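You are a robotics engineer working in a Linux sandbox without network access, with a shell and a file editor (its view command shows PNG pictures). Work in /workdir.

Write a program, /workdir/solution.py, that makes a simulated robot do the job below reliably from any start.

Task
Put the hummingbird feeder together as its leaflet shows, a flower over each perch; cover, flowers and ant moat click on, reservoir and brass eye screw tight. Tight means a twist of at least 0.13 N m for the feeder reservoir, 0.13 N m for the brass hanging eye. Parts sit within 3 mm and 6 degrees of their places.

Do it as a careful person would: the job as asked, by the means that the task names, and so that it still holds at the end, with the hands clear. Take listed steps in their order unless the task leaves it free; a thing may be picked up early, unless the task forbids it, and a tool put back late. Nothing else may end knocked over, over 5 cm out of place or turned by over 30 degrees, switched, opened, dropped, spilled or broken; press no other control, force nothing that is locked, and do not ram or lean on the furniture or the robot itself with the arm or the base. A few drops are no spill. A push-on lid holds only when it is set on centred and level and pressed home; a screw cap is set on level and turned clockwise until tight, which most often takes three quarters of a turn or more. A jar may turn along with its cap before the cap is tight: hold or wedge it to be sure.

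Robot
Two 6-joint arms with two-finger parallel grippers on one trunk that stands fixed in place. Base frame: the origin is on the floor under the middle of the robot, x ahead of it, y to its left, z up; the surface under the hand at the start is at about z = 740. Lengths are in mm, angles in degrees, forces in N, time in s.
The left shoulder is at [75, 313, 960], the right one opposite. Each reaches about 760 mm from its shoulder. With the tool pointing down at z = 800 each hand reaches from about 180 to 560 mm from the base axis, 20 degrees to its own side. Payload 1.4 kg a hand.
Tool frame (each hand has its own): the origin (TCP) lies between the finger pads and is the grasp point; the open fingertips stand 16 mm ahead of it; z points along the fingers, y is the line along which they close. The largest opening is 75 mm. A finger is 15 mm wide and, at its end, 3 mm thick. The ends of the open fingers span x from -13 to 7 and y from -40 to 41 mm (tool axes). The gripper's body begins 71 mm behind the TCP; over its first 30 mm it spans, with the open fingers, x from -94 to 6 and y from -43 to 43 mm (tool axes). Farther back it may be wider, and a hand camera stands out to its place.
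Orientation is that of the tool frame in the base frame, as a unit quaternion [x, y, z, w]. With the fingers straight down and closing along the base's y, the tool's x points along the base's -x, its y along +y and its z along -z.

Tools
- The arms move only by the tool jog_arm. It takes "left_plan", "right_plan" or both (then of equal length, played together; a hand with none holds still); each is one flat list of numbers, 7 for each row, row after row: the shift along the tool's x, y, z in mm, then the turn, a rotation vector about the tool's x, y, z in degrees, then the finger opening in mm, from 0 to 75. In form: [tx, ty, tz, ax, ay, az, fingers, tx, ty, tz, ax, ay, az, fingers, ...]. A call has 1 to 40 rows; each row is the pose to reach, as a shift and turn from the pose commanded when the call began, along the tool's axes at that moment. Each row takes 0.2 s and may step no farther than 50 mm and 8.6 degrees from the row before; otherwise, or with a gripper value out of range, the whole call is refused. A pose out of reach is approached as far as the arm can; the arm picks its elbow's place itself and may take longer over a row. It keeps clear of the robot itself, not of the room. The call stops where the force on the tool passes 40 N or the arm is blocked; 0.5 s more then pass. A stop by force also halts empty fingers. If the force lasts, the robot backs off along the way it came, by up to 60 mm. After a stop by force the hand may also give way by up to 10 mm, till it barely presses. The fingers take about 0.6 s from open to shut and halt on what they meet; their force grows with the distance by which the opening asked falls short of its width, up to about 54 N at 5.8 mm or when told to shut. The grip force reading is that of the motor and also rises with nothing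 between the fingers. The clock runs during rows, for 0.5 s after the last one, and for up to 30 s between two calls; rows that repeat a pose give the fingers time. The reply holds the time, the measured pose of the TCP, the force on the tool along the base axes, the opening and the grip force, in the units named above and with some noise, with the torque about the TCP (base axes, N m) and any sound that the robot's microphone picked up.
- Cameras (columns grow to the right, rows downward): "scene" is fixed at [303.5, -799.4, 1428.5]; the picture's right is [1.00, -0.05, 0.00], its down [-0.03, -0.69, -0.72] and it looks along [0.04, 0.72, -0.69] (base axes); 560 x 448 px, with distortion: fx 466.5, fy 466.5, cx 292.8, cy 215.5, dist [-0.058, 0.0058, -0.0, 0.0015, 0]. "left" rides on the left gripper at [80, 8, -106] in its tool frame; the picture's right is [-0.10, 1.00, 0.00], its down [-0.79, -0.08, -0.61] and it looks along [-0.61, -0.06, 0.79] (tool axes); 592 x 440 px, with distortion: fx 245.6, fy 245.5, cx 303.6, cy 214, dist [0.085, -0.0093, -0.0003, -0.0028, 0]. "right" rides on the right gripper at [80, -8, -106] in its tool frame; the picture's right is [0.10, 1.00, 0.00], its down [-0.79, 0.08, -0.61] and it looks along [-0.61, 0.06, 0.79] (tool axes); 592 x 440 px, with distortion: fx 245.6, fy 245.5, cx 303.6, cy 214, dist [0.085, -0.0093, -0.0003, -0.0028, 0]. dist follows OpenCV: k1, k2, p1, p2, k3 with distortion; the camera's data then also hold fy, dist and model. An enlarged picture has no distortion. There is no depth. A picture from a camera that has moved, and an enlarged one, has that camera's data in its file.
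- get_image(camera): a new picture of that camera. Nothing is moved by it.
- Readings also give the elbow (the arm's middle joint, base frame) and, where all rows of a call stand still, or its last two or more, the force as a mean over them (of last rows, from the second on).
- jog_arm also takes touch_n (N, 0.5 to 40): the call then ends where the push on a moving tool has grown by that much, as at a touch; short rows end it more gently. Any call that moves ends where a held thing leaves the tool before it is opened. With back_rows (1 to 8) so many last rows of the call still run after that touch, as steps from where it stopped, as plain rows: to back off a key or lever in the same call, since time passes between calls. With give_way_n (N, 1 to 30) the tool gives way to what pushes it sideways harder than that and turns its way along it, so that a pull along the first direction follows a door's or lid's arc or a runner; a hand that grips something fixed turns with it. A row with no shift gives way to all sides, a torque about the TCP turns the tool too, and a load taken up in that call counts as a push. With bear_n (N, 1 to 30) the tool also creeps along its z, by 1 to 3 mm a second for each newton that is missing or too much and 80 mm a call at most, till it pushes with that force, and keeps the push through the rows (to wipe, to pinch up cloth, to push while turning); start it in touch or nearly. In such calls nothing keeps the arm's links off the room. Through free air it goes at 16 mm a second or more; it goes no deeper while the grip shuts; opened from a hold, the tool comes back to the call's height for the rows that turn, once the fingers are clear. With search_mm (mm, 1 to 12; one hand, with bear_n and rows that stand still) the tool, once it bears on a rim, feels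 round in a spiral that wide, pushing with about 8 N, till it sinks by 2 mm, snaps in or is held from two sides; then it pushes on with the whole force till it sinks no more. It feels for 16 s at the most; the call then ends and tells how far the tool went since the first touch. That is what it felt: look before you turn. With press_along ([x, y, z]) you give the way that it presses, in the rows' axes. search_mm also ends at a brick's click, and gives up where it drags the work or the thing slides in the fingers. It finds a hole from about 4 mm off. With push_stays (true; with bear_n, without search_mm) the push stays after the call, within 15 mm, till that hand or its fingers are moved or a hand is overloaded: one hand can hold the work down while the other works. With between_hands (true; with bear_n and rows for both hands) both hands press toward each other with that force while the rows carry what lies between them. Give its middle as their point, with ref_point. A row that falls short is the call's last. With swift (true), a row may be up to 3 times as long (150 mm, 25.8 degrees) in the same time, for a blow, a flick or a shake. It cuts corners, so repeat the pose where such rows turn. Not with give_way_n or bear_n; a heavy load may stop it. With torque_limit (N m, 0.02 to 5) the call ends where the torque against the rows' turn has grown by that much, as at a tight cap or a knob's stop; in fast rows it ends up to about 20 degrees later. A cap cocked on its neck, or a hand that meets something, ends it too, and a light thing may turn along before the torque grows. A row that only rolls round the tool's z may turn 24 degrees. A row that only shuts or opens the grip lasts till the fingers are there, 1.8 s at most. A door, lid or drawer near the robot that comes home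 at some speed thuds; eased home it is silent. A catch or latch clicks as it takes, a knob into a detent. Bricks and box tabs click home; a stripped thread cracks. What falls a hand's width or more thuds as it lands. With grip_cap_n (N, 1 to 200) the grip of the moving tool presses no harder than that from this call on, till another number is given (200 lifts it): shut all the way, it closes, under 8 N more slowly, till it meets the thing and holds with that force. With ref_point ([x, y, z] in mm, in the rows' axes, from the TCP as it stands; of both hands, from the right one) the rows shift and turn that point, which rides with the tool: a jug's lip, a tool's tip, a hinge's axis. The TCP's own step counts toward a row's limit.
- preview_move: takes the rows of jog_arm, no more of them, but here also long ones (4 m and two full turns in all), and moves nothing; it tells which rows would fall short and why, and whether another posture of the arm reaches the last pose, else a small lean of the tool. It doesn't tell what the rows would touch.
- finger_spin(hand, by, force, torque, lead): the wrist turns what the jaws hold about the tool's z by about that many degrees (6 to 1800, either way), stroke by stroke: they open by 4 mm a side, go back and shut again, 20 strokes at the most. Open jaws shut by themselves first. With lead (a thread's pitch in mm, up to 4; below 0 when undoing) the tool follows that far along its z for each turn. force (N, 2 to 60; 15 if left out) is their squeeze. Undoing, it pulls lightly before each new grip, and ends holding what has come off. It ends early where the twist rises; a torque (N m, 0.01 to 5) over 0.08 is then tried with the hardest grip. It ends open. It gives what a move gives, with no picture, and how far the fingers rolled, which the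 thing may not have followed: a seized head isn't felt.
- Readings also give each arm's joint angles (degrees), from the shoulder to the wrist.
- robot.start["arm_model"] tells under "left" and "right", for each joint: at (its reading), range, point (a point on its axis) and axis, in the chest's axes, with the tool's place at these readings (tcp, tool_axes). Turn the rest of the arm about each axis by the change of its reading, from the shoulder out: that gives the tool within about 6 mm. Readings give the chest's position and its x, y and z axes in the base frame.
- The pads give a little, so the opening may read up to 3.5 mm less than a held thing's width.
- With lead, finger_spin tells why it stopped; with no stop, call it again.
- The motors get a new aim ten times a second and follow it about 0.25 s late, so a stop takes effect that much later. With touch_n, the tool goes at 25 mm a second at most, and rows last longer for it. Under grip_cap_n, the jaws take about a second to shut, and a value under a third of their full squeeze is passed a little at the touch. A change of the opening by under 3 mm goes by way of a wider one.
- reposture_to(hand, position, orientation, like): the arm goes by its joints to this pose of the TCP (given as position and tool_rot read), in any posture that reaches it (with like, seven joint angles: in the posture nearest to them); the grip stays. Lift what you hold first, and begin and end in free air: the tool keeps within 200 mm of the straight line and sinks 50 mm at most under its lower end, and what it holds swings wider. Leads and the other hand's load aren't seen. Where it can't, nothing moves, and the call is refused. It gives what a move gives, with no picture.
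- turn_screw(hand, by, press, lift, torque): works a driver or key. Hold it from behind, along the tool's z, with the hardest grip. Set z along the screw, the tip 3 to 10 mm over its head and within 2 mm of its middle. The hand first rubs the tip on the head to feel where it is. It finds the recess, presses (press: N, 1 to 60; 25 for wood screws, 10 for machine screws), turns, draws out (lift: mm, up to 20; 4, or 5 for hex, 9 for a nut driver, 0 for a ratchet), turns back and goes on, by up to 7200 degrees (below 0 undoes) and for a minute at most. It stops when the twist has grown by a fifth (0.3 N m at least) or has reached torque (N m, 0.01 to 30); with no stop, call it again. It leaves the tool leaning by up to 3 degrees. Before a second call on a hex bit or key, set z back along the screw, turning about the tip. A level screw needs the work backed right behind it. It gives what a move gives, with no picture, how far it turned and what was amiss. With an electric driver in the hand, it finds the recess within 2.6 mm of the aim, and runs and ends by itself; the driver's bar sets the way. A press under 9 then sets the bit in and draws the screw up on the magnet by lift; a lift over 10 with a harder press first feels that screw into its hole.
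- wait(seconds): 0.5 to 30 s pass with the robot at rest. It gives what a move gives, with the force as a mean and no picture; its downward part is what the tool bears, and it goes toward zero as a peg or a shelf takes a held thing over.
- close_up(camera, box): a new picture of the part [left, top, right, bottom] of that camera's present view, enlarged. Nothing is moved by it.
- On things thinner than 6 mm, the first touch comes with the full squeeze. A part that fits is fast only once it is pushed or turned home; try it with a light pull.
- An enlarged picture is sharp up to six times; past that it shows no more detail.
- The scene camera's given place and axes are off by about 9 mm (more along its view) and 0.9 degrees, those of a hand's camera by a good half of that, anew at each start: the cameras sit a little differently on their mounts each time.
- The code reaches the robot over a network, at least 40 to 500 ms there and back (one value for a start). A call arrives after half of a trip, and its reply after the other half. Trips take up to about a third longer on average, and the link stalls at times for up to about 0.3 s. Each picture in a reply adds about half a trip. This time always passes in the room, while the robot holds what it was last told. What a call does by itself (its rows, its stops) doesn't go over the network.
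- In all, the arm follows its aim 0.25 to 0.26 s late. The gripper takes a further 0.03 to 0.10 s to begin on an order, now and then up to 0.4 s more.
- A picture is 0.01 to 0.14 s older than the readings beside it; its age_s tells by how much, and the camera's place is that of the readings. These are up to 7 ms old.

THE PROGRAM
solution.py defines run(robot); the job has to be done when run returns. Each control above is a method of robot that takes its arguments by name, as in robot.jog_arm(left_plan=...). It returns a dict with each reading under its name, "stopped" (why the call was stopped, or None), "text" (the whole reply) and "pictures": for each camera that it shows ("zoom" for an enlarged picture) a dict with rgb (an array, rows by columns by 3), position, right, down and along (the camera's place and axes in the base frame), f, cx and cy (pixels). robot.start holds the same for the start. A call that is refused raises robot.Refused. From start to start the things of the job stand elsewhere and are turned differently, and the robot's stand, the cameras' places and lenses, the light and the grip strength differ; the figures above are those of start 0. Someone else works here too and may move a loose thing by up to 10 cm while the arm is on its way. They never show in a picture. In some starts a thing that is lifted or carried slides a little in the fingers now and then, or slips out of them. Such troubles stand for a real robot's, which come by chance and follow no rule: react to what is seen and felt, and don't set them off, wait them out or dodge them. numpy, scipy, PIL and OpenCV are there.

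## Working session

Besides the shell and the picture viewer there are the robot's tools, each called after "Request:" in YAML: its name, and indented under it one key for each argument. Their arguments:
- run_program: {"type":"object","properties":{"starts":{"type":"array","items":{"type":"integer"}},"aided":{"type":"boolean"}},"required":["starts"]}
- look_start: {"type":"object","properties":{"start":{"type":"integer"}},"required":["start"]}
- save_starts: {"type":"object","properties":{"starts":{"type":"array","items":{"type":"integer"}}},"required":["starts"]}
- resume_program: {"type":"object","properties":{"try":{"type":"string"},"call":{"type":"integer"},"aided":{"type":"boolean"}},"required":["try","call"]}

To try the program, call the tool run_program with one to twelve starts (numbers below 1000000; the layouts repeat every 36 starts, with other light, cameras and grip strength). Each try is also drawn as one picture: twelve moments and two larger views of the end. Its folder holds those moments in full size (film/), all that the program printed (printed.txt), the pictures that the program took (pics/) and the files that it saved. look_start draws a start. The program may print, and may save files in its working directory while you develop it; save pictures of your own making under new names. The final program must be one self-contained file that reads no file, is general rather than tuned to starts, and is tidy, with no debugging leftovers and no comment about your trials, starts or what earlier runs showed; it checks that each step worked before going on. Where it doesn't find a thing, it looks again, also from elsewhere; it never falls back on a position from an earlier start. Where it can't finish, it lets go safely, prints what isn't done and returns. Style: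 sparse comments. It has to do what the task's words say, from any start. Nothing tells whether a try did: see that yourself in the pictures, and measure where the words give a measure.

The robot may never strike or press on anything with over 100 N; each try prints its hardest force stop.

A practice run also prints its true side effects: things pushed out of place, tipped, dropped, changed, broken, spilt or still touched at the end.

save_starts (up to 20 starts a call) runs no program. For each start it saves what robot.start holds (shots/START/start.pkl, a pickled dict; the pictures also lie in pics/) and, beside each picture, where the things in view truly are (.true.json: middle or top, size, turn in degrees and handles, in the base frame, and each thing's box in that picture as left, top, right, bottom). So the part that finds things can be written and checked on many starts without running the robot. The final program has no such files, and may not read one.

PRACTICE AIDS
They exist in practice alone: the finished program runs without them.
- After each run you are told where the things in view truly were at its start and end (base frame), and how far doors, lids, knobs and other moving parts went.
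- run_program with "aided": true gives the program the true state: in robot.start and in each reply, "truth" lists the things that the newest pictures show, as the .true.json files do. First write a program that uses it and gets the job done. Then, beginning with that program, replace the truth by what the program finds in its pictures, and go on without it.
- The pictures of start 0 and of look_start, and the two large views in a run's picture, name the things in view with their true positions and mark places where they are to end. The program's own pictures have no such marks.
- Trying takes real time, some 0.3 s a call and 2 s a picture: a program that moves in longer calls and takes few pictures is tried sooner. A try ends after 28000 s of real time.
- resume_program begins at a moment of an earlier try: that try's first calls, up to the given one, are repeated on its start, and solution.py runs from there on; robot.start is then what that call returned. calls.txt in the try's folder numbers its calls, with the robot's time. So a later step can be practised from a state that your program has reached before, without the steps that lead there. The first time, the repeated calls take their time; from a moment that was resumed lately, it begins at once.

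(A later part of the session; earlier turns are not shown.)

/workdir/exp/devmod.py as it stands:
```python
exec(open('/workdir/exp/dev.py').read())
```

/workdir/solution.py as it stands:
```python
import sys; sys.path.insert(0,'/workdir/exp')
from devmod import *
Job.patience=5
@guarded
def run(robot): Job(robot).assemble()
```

Request:
run_program:
  starts: [0,2,3,4,5,6,7,10,11,12,16,17]
  aided: true

```text
start 0: the program ran to its end; ended at 929 s after 707 calls; force stops 0; side effects: none; picture: runs/045_start0/film.png
truly, at the start (base frame, mm): feeder base middle [455.0, 12.0, 754.0], turned -98.0 degrees; perch middle [417.0, -461.0, 747.0], turned -153.0 degrees; perch middle [553.0, -342.0, 751.0], turned -111.0 degrees; perch middle [298.0, -255.0, 747.0], turned -45.0 degrees; perch middle [314.0, -77.0, 747.0], turned 137.0 degrees; rubber gasket middle [425.0, 442.0, 743.0], turned 1.0 degrees; feeder cover middle [389.0, 254.0, 756.0], turned -96.0 degrees; feeder flower middle [561.0, 170.0, 750.0], turned -179.0 degrees; feeder flower middle [319.0, 38.0, 750.0], turned -5.0 degrees; feeder flower middle [286.0, -321.0, 750.0], turned 4.0 degrees; feeder flower middle [330.0, -395.0, 750.0], turned 65.0 degrees; feeder reservoir middle [623.0, 357.0, 802.0], turned 103.0 degrees; ant moat middle [308.0, 459.0, 761.0], turned -8.0 degrees; brass hanging eye middle [726.0, 315.0, 761.0], turned 99.0 degrees; drying board middle [455.0, -259.0, 749.0], turned -89.0 degrees; bottle stand middle [535.0, 250.0, 748.0], turned -90.0 degrees
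truly, at the end (base frame, mm): feeder base middle [378.0, 148.0, 754.0], turned 30.0 degrees; perch middle [417.0, -461.0, 747.0], turned -153.0 degrees; perch middle [553.0, -342.0, 751.0], turned -111.0 degrees; perch middle [420.0, 74.0, 757.0], turned -60.0 degrees; perch middle [452.0, 190.0, 757.0], turned 30.0 degrees; feeder cover middle [378.0, 148.0, 778.0], turned 31.0 degrees; feeder flower middle [561.0, 170.0, 750.0], turned -179.0 degrees; feeder flower middle [319.0, 38.0, 750.0], turned -5.0 degrees; feeder flower middle [286.0, -321.0, 750.0], turned 4.0 degrees; feeder flower middle [330.0, -395.0, 750.0], turned 65.0 degrees; feeder reservoir middle [623.0, 357.0, 802.0], turned 103.0 degrees; ant moat middle [308.0, 459.0, 761.0], turned -8.0 degrees; brass hanging eye middle [726.0, 315.0, 761.0], turned 99.0 degrees; drying board middle [455.0, -259.0, 749.0], turned -89.0 degrees; bottle stand middle [535.0, 250.0, 748.0], turned -90.0 degrees
Starting over from a new look: the perch did not find its hole
Starting over from a new look: the perch could not be taken
Starting over from a new look: the perch is not where it was
Starting over from a new look: the perch is not where it was
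Starting over from a new look: the perch could not be taken
Not done: perch, flower, gasket, reservoir, moat, eye
end 707 calls 929 s, cpu 301

start 2: the program ran to its end; ended at 1581 s after 1234 calls; force stops 0; side effects: none; picture: runs/045_start2/film.png
truly, at the start (base frame, mm): feeder base middle [399.0, -27.0, 754.0], turned 66.0 degrees; perch middle [565.0, -408.0, 747.0], turned -91.0 degrees; perch middle [552.0, -41.0, 747.0], turned 116.0 degrees; perch middle [542.0, -276.0, 747.0], turned 133.0 degrees; perch middle [579.0, -129.0, 747.0], turned -7.0 degrees; rubber gasket middle [309.0, 425.0, 743.0], turned 139.0 degrees; feeder cover middle [317.0, 239.0, 756.0], turned 83.0 degrees; feeder flower middle [557.0, -173.0, 750.0], turned -1.0 degrees; feeder flower middle [242.0, -329.0, 750.0], turned -103.0 degrees; feeder flower middle [255.0, -271.0, 750.0], turned -109.0 degrees; feeder flower middle [283.0, -448.0, 750.0], turned 124.0 degrees; feeder reservoir middle [477.0, 274.0, 802.0], turned 94.0 degrees; ant moat middle [554.0, 328.0, 761.0], turned 96.0 degrees; brass hanging eye middle [260.0, 338.0, 761.0], turned -144.0 degrees; bottle stand middle [485.0, 200.0, 748.0], turned -90.0 degrees; drying board middle [395.0, -285.0, 749.0], turned -90.0 degrees
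truly, at the end (base frame, mm): feeder base middle [322.0, -22.0, 754.0], turned 4.0 degrees; perch middle [326.0, -106.0, 758.0], turned -90.0 degrees; perch middle [316.0, 63.0, 757.0], turned 94.0 degrees; perch middle [237.0, -27.0, 757.0], turned -176.0 degrees; perch middle [406.0, -17.0, 757.0], turned 3.0 degrees; rubber gasket middle [322.0, -22.0, 778.0], turned -179.0 degrees; feeder cover middle [322.0, -22.0, 778.0], turned 176.0 degrees; feeder flower middle [281.0, -19.0, 775.0], turned -14.0 degrees; feeder flower middle [325.0, 19.0, 775.0], turned 35.0 degrees; feeder flower middle [319.0, -63.0, 775.0], turned 136.0 degrees; feeder flower middle [363.0, -24.0, 775.0], turned 106.0 degrees; feeder reservoir middle [322.0, -22.0, 843.0], turned -13.0 degrees; ant moat middle [322.0, -22.0, 917.0], turned 5.0 degrees; brass hanging eye middle [322.0, -22.0, 951.0], turned 169.0 degrees; drying board middle [395.0, -285.0, 749.0], turned -90.0 degrees; bottle stand middle [485.0, 200.0, 748.0], turned -90.0 degrees
Starting over from a new look: the perch slipped out of the fingers
Starting over from a new look: the right arm fell short
The feeder is assembled.
end 1234 calls 1581 s, cpu 267

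start 3: the program ran to its end; ended at 940 s after 595 calls; force stops 0; side effects: none; picture: runs/045_start3/film.png
truly, at the start (base frame, mm): feeder base middle [402.0, 4.0, 754.0], turned -120.0 degrees; perch middle [246.0, 23.0, 747.0], turned 1.0 degrees; perch middle [235.0, -75.0, 747.0], turned -80.0 degrees; perch middle [247.0, -290.0, 751.0], turned -172.0 degrees; perch middle [512.0, -430.0, 747.0], turned 101.0 degrees; rubber gasket middle [653.0, 221.0, 743.0], turned -62.0 degrees; feeder cover middle [333.0, 204.0, 756.0], turned 99.0 degrees; feeder flower middle [419.0, -201.0, 749.0], turned -138.0 degrees; feeder flower middle [543.0, -77.0, 750.0], turned -2.0 degrees; feeder flower middle [568.0, -238.0, 750.0], turned 104.0 degrees; feeder flower middle [564.0, -173.0, 750.0], turned -141.0 degrees; feeder reservoir middle [277.0, 333.0, 802.0], turned 69.0 degrees; ant moat middle [558.0, 365.0, 761.0], turned -109.0 degrees; brass hanging eye middle [435.0, 438.0, 761.0], turned -20.0 degrees; drying board middle [354.0, -311.0, 749.0], turned -78.0 degrees; bottle stand middle [485.0, 200.0, 748.0], turned -90.0 degrees
truly, at the end (base frame, mm): feeder base middle [294.0, 55.0, 754.0], turned -29.0 degrees; perch middle [219.0, 96.0, 757.0], turned 151.0 degrees; perch middle [334.0, 130.0, 757.0], turned 61.0 degrees; perch middle [242.0, -290.0, 751.0], turned -170.0 degrees; perch middle [512.0, -430.0, 747.0], turned 101.0 degrees; rubber gasket middle [653.0, 221.0, 743.0], turned -62.0 degrees; feeder cover middle [294.0, 55.0, 778.0], turned 153.0 degrees; feeder flower middle [435.0, -205.0, 749.0], turned -106.0 degrees; feeder flower middle [543.0, -77.0, 750.0], turned -2.0 degrees; feeder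 flower middle [568.0, -238.0, 750.0], turned 104.0 degrees; feeder flower middle [564.0, -173.0, 750.0], turned -141.0 degrees; feeder reservoir middle [277.0, 333.0, 802.0], turned 69.0 degrees; ant moat middle [558.0, 365.0, 761.0], turned -109.0 degrees; brass hanging eye middle [435.0, 438.0, 761.0], turned -20.0 degrees; drying board middle [358.0, -316.0, 749.0], turned -78.0 degrees; bottle stand middle [485.0, 200.0, 748.0], turned -90.0 degrees
Starting over from a new look: the left arm fell short
Starting over from a new look: the right arm fell short
Starting over from a new look: the perch could not be taken
Starting over from a new look: no way was found to take the perch
Starting over from a new look: no hand can get there
Not done: perch, flower, gasket, reservoir, moat, eye
end 592 calls 940 s, cpu 309

start 4: the program ran to its end; ended at 427 s after 282 calls; force stops 0; side effects: feeder perch0 is still touched; picture: runs/045_start4/film.png
truly, at the start (base frame, mm): feeder base middle [537.0, -82.0, 754.0], turned 21.0 degrees; perch middle [578.0, -235.0, 754.0], turned 115.0 degrees; perch middle [375.0, -99.0, 747.0], turned -63.0 degrees; perch middle [598.0, -465.0, 747.0], turned -144.0 degrees; perch middle [351.0, -205.0, 747.0], turned -93.0 degrees; rubber gasket middle [492.0, 71.0, 743.0], turned 172.0 degrees; feeder cover middle [421.0, 184.0, 756.0], turned -101.0 degrees; feeder flower middle [352.0, -502.0, 750.0], turned 6.0 degrees; feeder flower middle [405.0, -421.0, 749.0], turned -4.0 degrees; feeder flower middle [456.0, -525.0, 750.0], turned -70.0 degrees; feeder flower middle [640.0, -231.0, 750.0], turned 69.0 degrees; feeder reservoir middle [477.0, 420.0, 802.0], turned 54.0 degrees; ant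 moat middle [553.0, 308.0, 761.0], turned -50.0 degrees; brass hanging eye middle [653.0, 108.0, 761.0], turned -125.0 degrees; drying board middle [495.0, -335.0, 749.0], turned -90.0 degrees
truly, at the end (base frame, mm): feeder base middle [535.0, -82.0, 754.0], turned 22.0 degrees; perch middle [581.0, -154.0, 786.0], turned -69.0 degrees; perch middle [456.0, -113.0, 757.0], turned -158.0 degrees; perch middle [598.0, -465.0, 747.0], turned -144.0 degrees; perch middle [351.0, -205.0, 747.0], turned -93.0 degrees; rubber gasket middle [492.0, 71.0, 743.0], turned 172.0 degrees; feeder cover middle [535.0, -82.0, 778.0], turned -66.0 degrees; feeder flower middle [352.0, -502.0, 750.0], turned 6.0 degrees; feeder flower middle [405.0, -421.0, 749.0], turned -4.0 degrees; feeder flower middle [456.0, -525.0, 750.0], turned -70.0 degrees; feeder flower middle [640.0, -231.0, 750.0], turned 69.0 degrees; feeder reservoir middle [477.0, 420.0, 802.0], turned 54.0 degrees; brass hanging eye middle [653.0, 108.0, 761.0], turned -125.0 degrees; drying board middle [494.0, -335.0, 749.0], turned -90.0 degrees; feeder leaflet middle [851.0, -76.0, 873.0], turned -93.0 degrees; bottle stand middle [585.0, 150.0, 748.0], turned -90.0 degrees
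Starting over from a new look: out of the right arm's reach
Starting over from a new look: out of the right arm's reach
Starting over from a new look: out of the right arm's reach
Starting over from a new look: out of the right arm's reach
Starting over from a new look: out of the right arm's reach
Not done: perch, flower, gasket, reservoir, moat, eye
end 282 calls 426 s, cpu 63

start 5: the program ran to its end; ended at 1401 s after 847 calls; force stops 0; side effects: none; picture: runs/045_start5/film.png
truly, at the start (base frame, mm): feeder base middle [528.0, 137.0, 754.0], turned 79.0 degrees; perch middle [637.0, -58.0, 747.0], turned -142.0 degrees; perch middle [342.0, -191.0, 747.0], turned -133.0 degrees; perch middle [518.0, -357.0, 747.0], turned -170.0 degrees; perch middle [359.0, -43.0, 747.0], turned 81.0 degrees; rubber gasket middle [494.0, 502.0, 743.0], turned -49.0 degrees; feeder cover middle [417.0, 341.0, 756.0], turned -102.0 degrees; feeder flower middle [392.0, -349.0, 750.0], turned 48.0 degrees; feeder flower middle [396.0, -118.0, 750.0], turned -50.0 degrees; feeder flower middle [627.0, 6.0, 750.0], turned 9.0 degrees; feeder flower middle [351.0, 14.0, 750.0], turned 102.0 degrees; feeder reservoir middle [354.0, 158.0, 802.0], turned 41.0 degrees; ant moat middle [461.0, 594.0, 761.0], turned 71.0 degrees; brass hanging eye middle [640.0, 432.0, 761.0], turned 82.0 degrees; bottle stand middle [585.0, 350.0, 748.0], turned -90.0 degrees; drying board middle [495.0, -135.0, 749.0], turned -90.0 degrees
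truly, at the end (base frame, mm): feeder base middle [518.0, 140.0, 754.0], turned 78.0 degrees; perch middle [502.0, 57.0, 758.0], turned -100.0 degrees; perch middle [536.0, 223.0, 757.0], turned 78.0 degrees; perch middle [602.0, 123.0, 757.0], turned -12.0 degrees; perch middle [435.0, 157.0, 757.0], turned 168.0 degrees; rubber gasket middle [494.0, 502.0, 743.0], turned -49.0 degrees; feeder cover middle [518.0, 140.0, 778.0], turned -100.0 degrees; feeder flower middle [392.0, -349.0, 750.0], turned 48.0 degrees; feeder flower middle [396.0, -118.0, 750.0], turned -50.0 degrees; feeder flower middle [311.0, 318.0, 750.0], turned 77.0 degrees; feeder flower middle [478.0, 147.0, 775.0], turned 120.0 degrees; feeder reservoir middle [349.0, 161.0, 802.0], turned 42.0 degrees; ant moat middle [461.0, 594.0, 761.0], turned 71.0 degrees; brass hanging eye middle [640.0, 432.0, 761.0], turned 82.0 degrees; bottle stand middle [585.0, 350.0, 748.0], turned -90.0 degrees
Starting over from a new look: the reservoir is not where it was
Starting over from a new look: the reservoir could not be taken
Starting over from a new look: the flower slipped out of the fingers
Starting over from a new look: the flower is not where it was
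Starting over from a new look: no way was found to take the flower
Not done: flower, gasket, reservoir, moat, eye
end 847 calls 1401 s, cpu 299

start 6: the program ran to its end; ended at 1469 s after 978 calls; force stops 0; side effects: none; picture: runs/045_start6/film.png
truly, at the start (base frame, mm): feeder base middle [481.0, -131.0, 754.0], turned -174.0 degrees; perch middle [547.0, 25.0, 747.0], turned 63.0 degrees; perch middle [317.0, -585.0, 747.0], turned -135.0 degrees; perch middle [350.0, -4.0, 747.0], turned 60.0 degrees; perch middle [254.0, -508.0, 747.0], turned -151.0 degrees; rubber gasket middle [299.0, 328.0, 743.0], turned 94.0 degrees; feeder cover middle [339.0, 116.0, 756.0], turned -129.0 degrees; feeder flower middle [583.0, -409.0, 750.0], turned -86.0 degrees; feeder flower middle [359.0, -150.0, 750.0], turned -136.0 degrees; feeder flower middle [275.0, -308.0, 750.0], turned -23.0 degrees; feeder flower middle [462.0, -597.0, 750.0], turned 136.0 degrees; feeder reservoir middle [469.0, 275.0, 802.0], turned -37.0 degrees; ant moat middle [618.0, 242.0, 761.0], turned 77.0 degrees; brass hanging eye middle [522.0, 170.0, 761.0], turned 100.0 degrees; drying board middle [395.0, -385.0, 749.0], turned -90.0 degrees; bottle stand middle [485.0, 100.0, 748.0], turned -90.0 degrees
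truly, at the end (base frame, mm): feeder base middle [282.0, 46.0, 754.0], turned -168.0 degrees; perch middle [264.0, 129.0, 757.0], turned 103.0 degrees; perch middle [199.0, 29.0, 757.0], turned -168.0 degrees; perch middle [365.0, 64.0, 757.0], turned 11.0 degrees; perch middle [299.0, -37.0, 757.0], turned -78.0 degrees; rubber gasket middle [282.0, 46.0, 778.0], turned 106.0 degrees; feeder cover middle [282.0, 46.0, 778.0], turned -169.0 degrees; feeder flower middle [322.0, 54.0, 775.0], turned -59.0 degrees; feeder flower middle [242.0, 39.0, 775.0], turned -59.0 degrees; feeder flower middle [290.0, 6.0, 775.0], turned -89.0 degrees; feeder flower middle [274.0, 86.0, 775.0], turned -9.0 degrees; feeder reservoir middle [282.0, 46.0, 843.0], turned 63.0 degrees; ant moat middle [282.0, 46.0, 917.0], turned 147.0 degrees; brass hanging eye middle [282.0, 46.0, 951.0], turned 16.0 degrees; drying board middle [395.0, -385.0, 749.0], turned -90.0 degrees
Starting over from a new look: the flower is not where it was
The feeder is assembled.
end 977 calls 1468 s, cpu 353

start 7: the program ran to its end; ended at 1685 s after 1028 calls; force stops 0; side effects: none; picture: runs/045_start7/film.png
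truly, at the start (base frame, mm): feeder base middle [488.0, -39.0, 754.0], turned 168.0 degrees; perch middle [483.0, -171.0, 747.0], turned 122.0 degrees; perch middle [333.0, -74.0, 747.0], turned 34.0 degrees; perch middle [308.0, -216.0, 747.0], turned -63.0 degrees; perch middle [298.0, -435.0, 747.0], turned 127.0 degrees; rubber gasket middle [291.0, -11.0, 743.0], turned 139.0 degrees; feeder cover middle [285.0, 142.0, 756.0], turned -37.0 degrees; feeder flower middle [232.0, -52.0, 750.0], turned -39.0 degrees; feeder flower middle [386.0, -171.0, 750.0], turned -113.0 degrees; feeder flower middle [553.0, -167.0, 750.0], turned 3.0 degrees; feeder flower middle [580.0, -385.0, 749.0], turned 86.0 degrees; feeder reservoir middle [304.0, 337.0, 802.0], turned 31.0 degrees; ant moat middle [412.0, 383.0, 761.0], turned -37.0 degrees; brass hanging eye middle [423.0, 297.0, 761.0], turned 143.0 degrees; drying board middle [488.0, -348.0, 749.0], turned -102.0 degrees; bottle stand middle [485.0, 150.0, 748.0], turned -90.0 degrees
truly, at the end (base frame, mm): feeder base middle [335.0, 125.0, 754.0], turned -29.0 degrees; perch middle [377.0, 199.0, 757.0], turned 61.0 degrees; perch middle [261.0, 166.0, 757.0], turned 151.0 degrees; perch middle [290.0, 46.0, 761.0], turned -121.0 degrees; perch middle [410.0, 83.0, 757.0], turned -29.0 degrees; rubber gasket middle [291.0, -11.0, 743.0], turned 139.0 degrees; feeder cover middle [335.0, 125.0, 778.0], turned 62.0 degrees; feeder flower middle [299.0, 144.0, 775.0], turned 23.0 degrees; feeder flower middle [316.0, 88.0, 775.0], turned -67.0 degrees; feeder flower middle [383.0, -63.0, 750.0], turned -119.0 degrees; feeder flower middle [580.0, -385.0, 749.0], turned 86.0 degrees; feeder reservoir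 middle [304.0, 337.0, 802.0], turned 31.0 degrees; ant moat middle [412.0, 383.0, 761.0], turned -37.0 degrees; brass hanging eye middle [423.0, 297.0, 761.0], turned 143.0 degrees; drying board middle [488.0, -348.0, 749.0], turned -102.0 degrees
Starting over from a new look: the perch is not on its seat
Starting over from a new look: the perch could not be taken
Starting over from a new look: the perch could not be taken
Starting over from a new look: the perch is not where it was
Starting over from a new look: the flower did not find its hole
Not done: flower, gasket, reservoir, moat, eye
end 1028 calls 1685 s, cpu 475

start 10: the program ran to its end; ended at 532 s after 422 calls; force stops 0; side effects: none; picture: runs/045_start10/film.png
truly, at the start (base frame, mm): feeder base middle [357.0, -62.0, 754.0], turned 29.0 degrees; perch middle [341.0, -381.0, 747.0], turned 104.0 degrees; perch middle [311.0, -289.0, 747.0], turned -128.0 degrees; perch middle [492.0, -519.0, 751.0], turned 169.0 degrees; perch middle [244.0, -348.0, 747.0], turned -174.0 degrees; rubber gasket middle [479.0, 332.0, 743.0], turned -58.0 degrees; feeder cover middle [328.0, 152.0, 756.0], turned -76.0 degrees; feeder flower middle [523.0, 5.0, 750.0], turned -129.0 degrees; feeder flower middle [247.0, -286.0, 750.0], turned -167.0 degrees; feeder flower middle [536.0, -71.0, 750.0], turned -159.0 degrees; feeder flower middle [428.0, -451.0, 757.0], turned -100.0 degrees; feeder reservoir middle [308.0, 302.0, 802.0], turned 42.0 degrees; ant moat middle [600.0, 249.0, 761.0], turned -33.0 degrees; brass hanging eye middle [508.0, 68.0, 761.0], turned -33.0 degrees; drying board middle [488.0, -367.0, 749.0], turned -100.0 degrees; bottle stand middle [485.0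, 150.0, 748.0], turned -90.0 degrees
truly, at the end (base frame, mm): feeder base middle [297.0, 3.0, 754.0], turned -30.0 degrees; perch middle [341.0, -381.0, 747.0], turned 104.0 degrees; perch middle [375.0, -45.0, 761.0], turned -30.0 degrees; perch middle [492.0, -519.0, 751.0], turned 169.0 degrees; perch middle [244.0, -348.0, 747.0], turned -174.0 degrees; rubber gasket middle [479.0, 332.0, 743.0], turned -58.0 degrees; feeder cover middle [297.0, 3.0, 778.0], turned -119.0 degrees; feeder flower middle [523.0, 5.0, 750.0], turned -129.0 degrees; feeder flower middle [247.0, -286.0, 750.0], turned -167.0 degrees; feeder flower middle [536.0, -71.0, 750.0], turned -159.0 degrees; feeder flower middle [428.0, -451.0, 757.0], turned -100.0 degrees; feeder reservoir middle [308.0, 302.0, 802.0], turned 42.0 degrees; ant moat middle [600.0, 249.0, 761.0], turned -33.0 degrees; brass hanging eye middle [508.0, 68.0, 761.0], turned -33.0 degrees; drying board middle [488.0, -367.0, 749.0], turned -100.0 degrees
Starting over from a new look: no hand can get there
Starting over from a new look: no hand can get there
Starting over from a new look: the perch is not on its seat
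Starting over from a new look: no hand can get there
Starting over from a new look: no hand can get there
Not done: perch, flower, gasket, reservoir, moat, eye
end 422 calls 532 s, cpu 188

start 11: the program ran to its end; ended at 962 s after 689 calls; force stops 0; side effects: none; picture: runs/045_start11/film.png
truly, at the start (base frame, mm): feeder base middle [321.0, 63.0, 754.0], turned -163.0 degrees; perch middle [583.0, -30.0, 747.0], turned -76.0 degrees; perch middle [262.0, -87.0, 747.0], turned 74.0 degrees; perch middle [253.0, -241.0, 747.0], turned 105.0 degrees; perch middle [490.0, 2.0, 747.0], turned -21.0 degrees; rubber gasket middle [237.0, 415.0, 743.0], turned -35.0 degrees; feeder cover middle [338.0, 295.0, 756.0], turned -120.0 degrees; feeder flower middle [532.0, -102.0, 750.0], turned -96.0 degrees; feeder flower middle [282.0, -387.0, 750.0], turned -127.0 degrees; feeder flower middle [441.0, -69.0, 750.0], turned -105.0 degrees; feeder reservoir middle [503.0, 83.0, 802.0], turned 152.0 degrees; ant moat middle [487.0, 369.0, 761.0], turned 104.0 degrees; brass hanging eye middle [524.0, 465.0, 761.0], turned 172.0 degrees; bottle stand middle [485.0, 250.0, 748.0], turned -90.0 degrees; drying board middle [395.0, -235.0, 749.0], turned -90.0 degrees; feeder leaflet middle [732.0, 20.0, 873.0], turned -93.0 degrees
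truly, at the end (base frame, mm): feeder base middle [306.0, 78.0, 754.0], turned -138.0 degrees; perch middle [369.0, 135.0, 757.0], turned 42.0 degrees; perch middle [241.0, 21.0, 761.0], turned -138.0 degrees; perch middle [363.0, 15.0, 757.0], turned -48.0 degrees; perch middle [618.0, -105.0, 751.0], turned -83.0 degrees; rubber gasket middle [237.0, 415.0, 743.0], turned -35.0 degrees; feeder cover middle [306.0, 78.0, 778.0], turned 43.0 degrees; feeder flower middle [600.0, -242.0, 750.0], turned 98.0 degrees; feeder flower middle [282.0, -387.0, 750.0], turned -127.0 degrees; feeder flower middle [449.0, 20.0, 749.0], turned -107.0 degrees; feeder flower middle [527.0, -295.0, 750.0], turned -137.0 degrees; feeder reservoir middle [456.0, -36.0, 768.0], turned -45.0 degrees; ant moat middle [487.0, 369.0, 761.0], turned 104.0 degrees; brass hanging eye middle [524.0, 465.0, 761.0], turned 172.0 degrees; drying board middle [395.0, -235.0, 749.0], turned -90.0 degrees; bottle stand middle [485.0, 250.0, 748.0], turned -90.0 degrees
Starting over from a new look: the perch is not where it was
Starting over from a new look: the perch is not where it was
Starting over from a new look: the right arm fell short
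Starting over from a new look: the perch is not where it was
Starting over from a new look: the perch is not where it was
Not done: perch, flower, gasket, reservoir, moat, eye
end 688 calls 962 s, cpu 265

start 12: the program ran to its end; ended at 1076 s after 932 calls; force stops 0; side effects: none; picture: runs/045_start12/film.png
truly, at the start (base frame, mm): feeder base middle [574.0, -142.0, 754.0], turned 5.0 degrees; perch middle [664.0, -352.0, 747.0], turned 117.0 degrees; perch middle [649.0, -450.0, 747.0], turned -162.0 degrees; perch middle [396.0, -207.0, 747.0], turned -45.0 degrees; perch middle [309.0, -527.0, 747.0], turned 175.0 degrees; rubber gasket middle [341.0, 200.0, 743.0], turned -10.0 degrees; feeder cover middle [396.0, -8.0, 756.0], turned -175.0 degrees; feeder flower middle [331.0, -434.0, 750.0], turned -169.0 degrees; feeder flower middle [557.0, -267.0, 750.0], turned 168.0 degrees; feeder flower middle [298.0, -115.0, 750.0], turned 22.0 degrees; feeder flower middle [320.0, -351.0, 750.0], turned 102.0 degrees; feeder reservoir middle [536.0, -8.0, 802.0], turned 168.0 degrees; ant moat middle [533.0, 300.0, 761.0], turned -12.0 degrees; brass hanging eye middle [491.0, 180.0, 761.0], turned 133.0 degrees; bottle stand middle [535.0, 100.0, 748.0], turned -90.0 degrees; drying board middle [445.0, -385.0, 749.0], turned -90.0 degrees
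truly, at the end (base frame, mm): feeder base middle [329.0, 25.0, 754.0], turned 59.0 degrees; perch middle [256.0, 69.0, 757.0], turned 149.0 degrees; perch middle [373.0, 97.0, 757.0], turned 59.0 degrees; perch middle [402.0, -19.0, 757.0], turned -31.0 degrees; perch middle [285.0, -48.0, 757.0], turned -121.0 degrees; rubber gasket middle [329.0, 24.0, 778.0], turned -24.0 degrees; feeder cover middle [329.0, 25.0, 778.0], turned 151.0 degrees; feeder flower middle [349.0, 60.0, 775.0], turned -130.0 degrees; feeder flower middle [309.0, -11.0, 775.0], turned -149.0 degrees; feeder flower middle [293.0, 45.0, 775.0], turned -19.0 degrees; feeder flower middle [365.0, 4.0, 775.0], turned 121.0 degrees; feeder reservoir middle [536.0, -8.0, 802.0], turned 168.0 degrees; ant moat middle [533.0, 300.0, 761.0], turned -12.0 degrees; brass hanging eye middle [491.0, 180.0, 761.0], turned 133.0 degrees; drying board middle [445.0, -385.0, 749.0], turned -90.0 degrees
Starting over from a new look: the base is not where it was
Starting over from a new look: the gasket is not where it was
Starting over from a new look: the gasket is not where it was
Starting over from a new look: the reservoir is not where it was
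Starting over from a new look: the reservoir is not where it was
Not done: reservoir, moat, eye
end 932 calls 1076 s, cpu 238

start 16: the program ran to its end; ended at 1421 s after 1165 calls; force stops 0; side effects: none; picture: runs/045_start16/film.png
truly, at the start (base frame, mm): feeder base middle [362.0, 79.0, 754.0], turned 97.0 degrees; perch middle [529.0, 115.0, 747.0], turned 142.0 degrees; perch middle [247.0, -322.0, 747.0], turned -159.0 degrees; perch middle [560.0, -436.0, 747.0], turned -37.0 degrees; perch middle [344.0, -81.0, 747.0], turned -113.0 degrees; rubber gasket middle [273.0, 432.0, 743.0], turned 176.0 degrees; feeder cover middle [323.0, 260.0, 756.0], turned 79.0 degrees; feeder flower middle [556.0, -189.0, 750.0], turned -103.0 degrees; feeder flower middle [293.0, -41.0, 750.0], turned -83.0 degrees; feeder flower middle [275.0, -141.0, 750.0], turned -54.0 degrees; feeder flower middle [310.0, -425.0, 750.0], turned -51.0 degrees; feeder reservoir middle [488.0, 355.0, 802.0], turned -74.0 degrees; ant moat middle [439.0, 434.0, 761.0], turned 172.0 degrees; brass hanging eye middle [219.0, 141.0, 761.0], turned 171.0 degrees; drying board middle [395.0, -235.0, 749.0], turned -90.0 degrees; bottle stand middle [485.0, 250.0, 748.0], turned -90.0 degrees
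truly, at the end (base frame, mm): feeder base middle [405.0, 90.0, 754.0], turned 49.0 degrees; perch middle [462.0, 153.0, 757.0], turned 49.0 degrees; perch middle [341.0, 146.0, 757.0], turned 139.0 degrees; perch middle [469.0, 33.0, 757.0], turned -42.0 degrees; perch middle [349.0, 26.0, 757.0], turned -132.0 degrees; rubber gasket middle [405.0, 89.0, 778.0], turned 35.0 degrees; feeder cover middle [405.0, 90.0, 778.0], turned -136.0 degrees; feeder flower middle [377.0, 119.0, 775.0], turned 85.0 degrees; feeder flower middle [435.0, 118.0, 775.0], turned -106.0 degrees; feeder flower middle [376.0, 61.0, 775.0], turned 154.0 degrees; feeder flower middle [434.0, 60.0, 775.0], turned -96.0 degrees; feeder reservoir middle [405.0, 90.0, 843.0], turned -175.0 degrees; ant moat middle [405.0, 90.0, 917.0], turned 86.0 degrees; brass hanging eye middle [405.0, 90.0, 951.0], turned -95.0 degrees; drying board middle [395.0, -235.0, 749.0], turned -90.0 degrees; bottle stand middle [485.0, 250.0, 748.0], turned -90.0 degrees
Starting over from a new look: the flower is not where it was
Starting over from a new look: the left arm did not get there
Starting over from a new look: no hand can get there
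Starting over from a new look: no hand can get there
Starting over from a new look: no hand can get there
Not done: flower
end 1164 calls 1421 s, cpu 241

start 17: the program ran to its end; ended at 1675 s after 1346 calls; force stops 0; side effects: none; picture: runs/045_start17/film.png
truly, at the start (base frame, mm): feeder base middle [635.0, -13.0, 754.0], turned -100.0 degrees; perch middle [692.0, -192.0, 747.0], turned 17.0 degrees; perch middle [385.0, -181.0, 747.0], turned -136.0 degrees; perch middle [435.0, -289.0, 747.0], turned -44.0 degrees; perch middle [711.0, -305.0, 747.0], turned 52.0 degrees; rubber gasket middle [414.0, -1.0, 743.0], turned 76.0 degrees; feeder cover middle [478.0, 247.0, 756.0], turned 40.0 degrees; feeder flower middle [383.0, -93.0, 750.0], turned -127.0 degrees; feeder flower middle [465.0, -60.0, 750.0], turned -63.0 degrees; feeder flower middle [393.0, -340.0, 750.0], turned 170.0 degrees; feeder flower middle [438.0, -392.0, 750.0], turned 2.0 degrees; feeder reservoir middle [671.0, 304.0, 802.0], turned 137.0 degrees; ant moat middle [684.0, 420.0, 761.0], turned -48.0 degrees; brass hanging eye middle [476.0, 10.0, 761.0], turned 36.0 degrees; drying board middle [545.0, -285.0, 749.0], turned -90.0 degrees
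truly, at the end (base frame, mm): feeder base middle [442.0, 253.0, 754.0], turned -107.0 degrees; perch middle [362.0, 280.0, 757.0], turned 161.0 degrees; perch middle [416.0, 173.0, 757.0], turned -108.0 degrees; perch middle [469.0, 334.0, 758.0], turned 69.0 degrees; perch middle [523.0, 227.0, 758.0], turned -20.0 degrees; rubber gasket middle [441.0, 253.0, 778.0], turned 69.0 degrees; feeder cover middle [442.0, 253.0, 778.0], turned -108.0 degrees; feeder flower middle [481.0, 241.0, 775.0], turned 12.0 degrees; feeder flower middle [403.0, 266.0, 775.0], turned 132.0 degrees; feeder flower middle [430.0, 214.0, 775.0], turned 23.0 degrees; feeder flower middle [455.0, 292.0, 775.0], turned 82.0 degrees; feeder reservoir middle [442.0, 253.0, 843.0], turned 114.0 degrees; ant moat middle [442.0, 253.0, 917.0], turned -160.0 degrees; brass hanging eye middle [442.0, 253.0, 951.0], turned 57.0 degrees; drying board middle [545.0, -285.0, 749.0], turned -90.0 degrees
Starting over from a new look: no way was found to take the perch
Starting over from a new look: no way was found to take the perch
Starting over from a new look: the base is not where it was
The feeder is assembled.
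end 1346 calls 1675 s, cpu 343
```

```bash
cd /workdir && wc src/*.py && ls runs | tail -15 && cat dev.sh build.py
```

```text
   105    285   2093 src/a_geom.py
   121    768   5548 src/b_mesh.py
   120    942   6499 src/c_parts.py
   230   1615  11829 src/d_vision.py
    66    501   3213 src/e_kin.py
   239   1386  11405 src/f_arm.py
   115    608   4994 src/g_world.py
   237   1636  12778 src/h_find.py
   383   2829  19897 src/i_plan.py
   307   1937  16567 src/j_cell.py
   172    956   8312 src/k_hands.py
   386   2253  19323 src/l_job.py
  2481  15716 122458 total
043_start6
043_start7
044_start16
045_start0
045_start10
045_start11
045_start12
045_start16
045_start17
045_start2
045_start3
045_start4
045_start5
045_start6
045_start7
#!/bin/bash
cat > /workdir/solution.py <<F
import sys; sys.path.insert(0,'/workdir/exp')
from devmod import *
Job.patience=${1:-5}
@guarded
def run(robot): Job(robot).assemble()
F
import glob,re,sys
s=''
for f in sorted(glob.glob('/workdir/src/*.py')):
    s+=''.join(l for l in open(f) if not l.rstrip().endswith('# dev')).rstrip('\n')+'\n\n\n'
s=s.rstrip('\n')+'\n'
assert 'DEV' not in s
compile(s,'solution','exec')
open(sys.argv[1] if len(sys.argv)>1 else '/workdir/solution.py','w').write(s)
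print(len(s.split('\n')),'lines; longest',max(map(len,s.split('\n'))))
```

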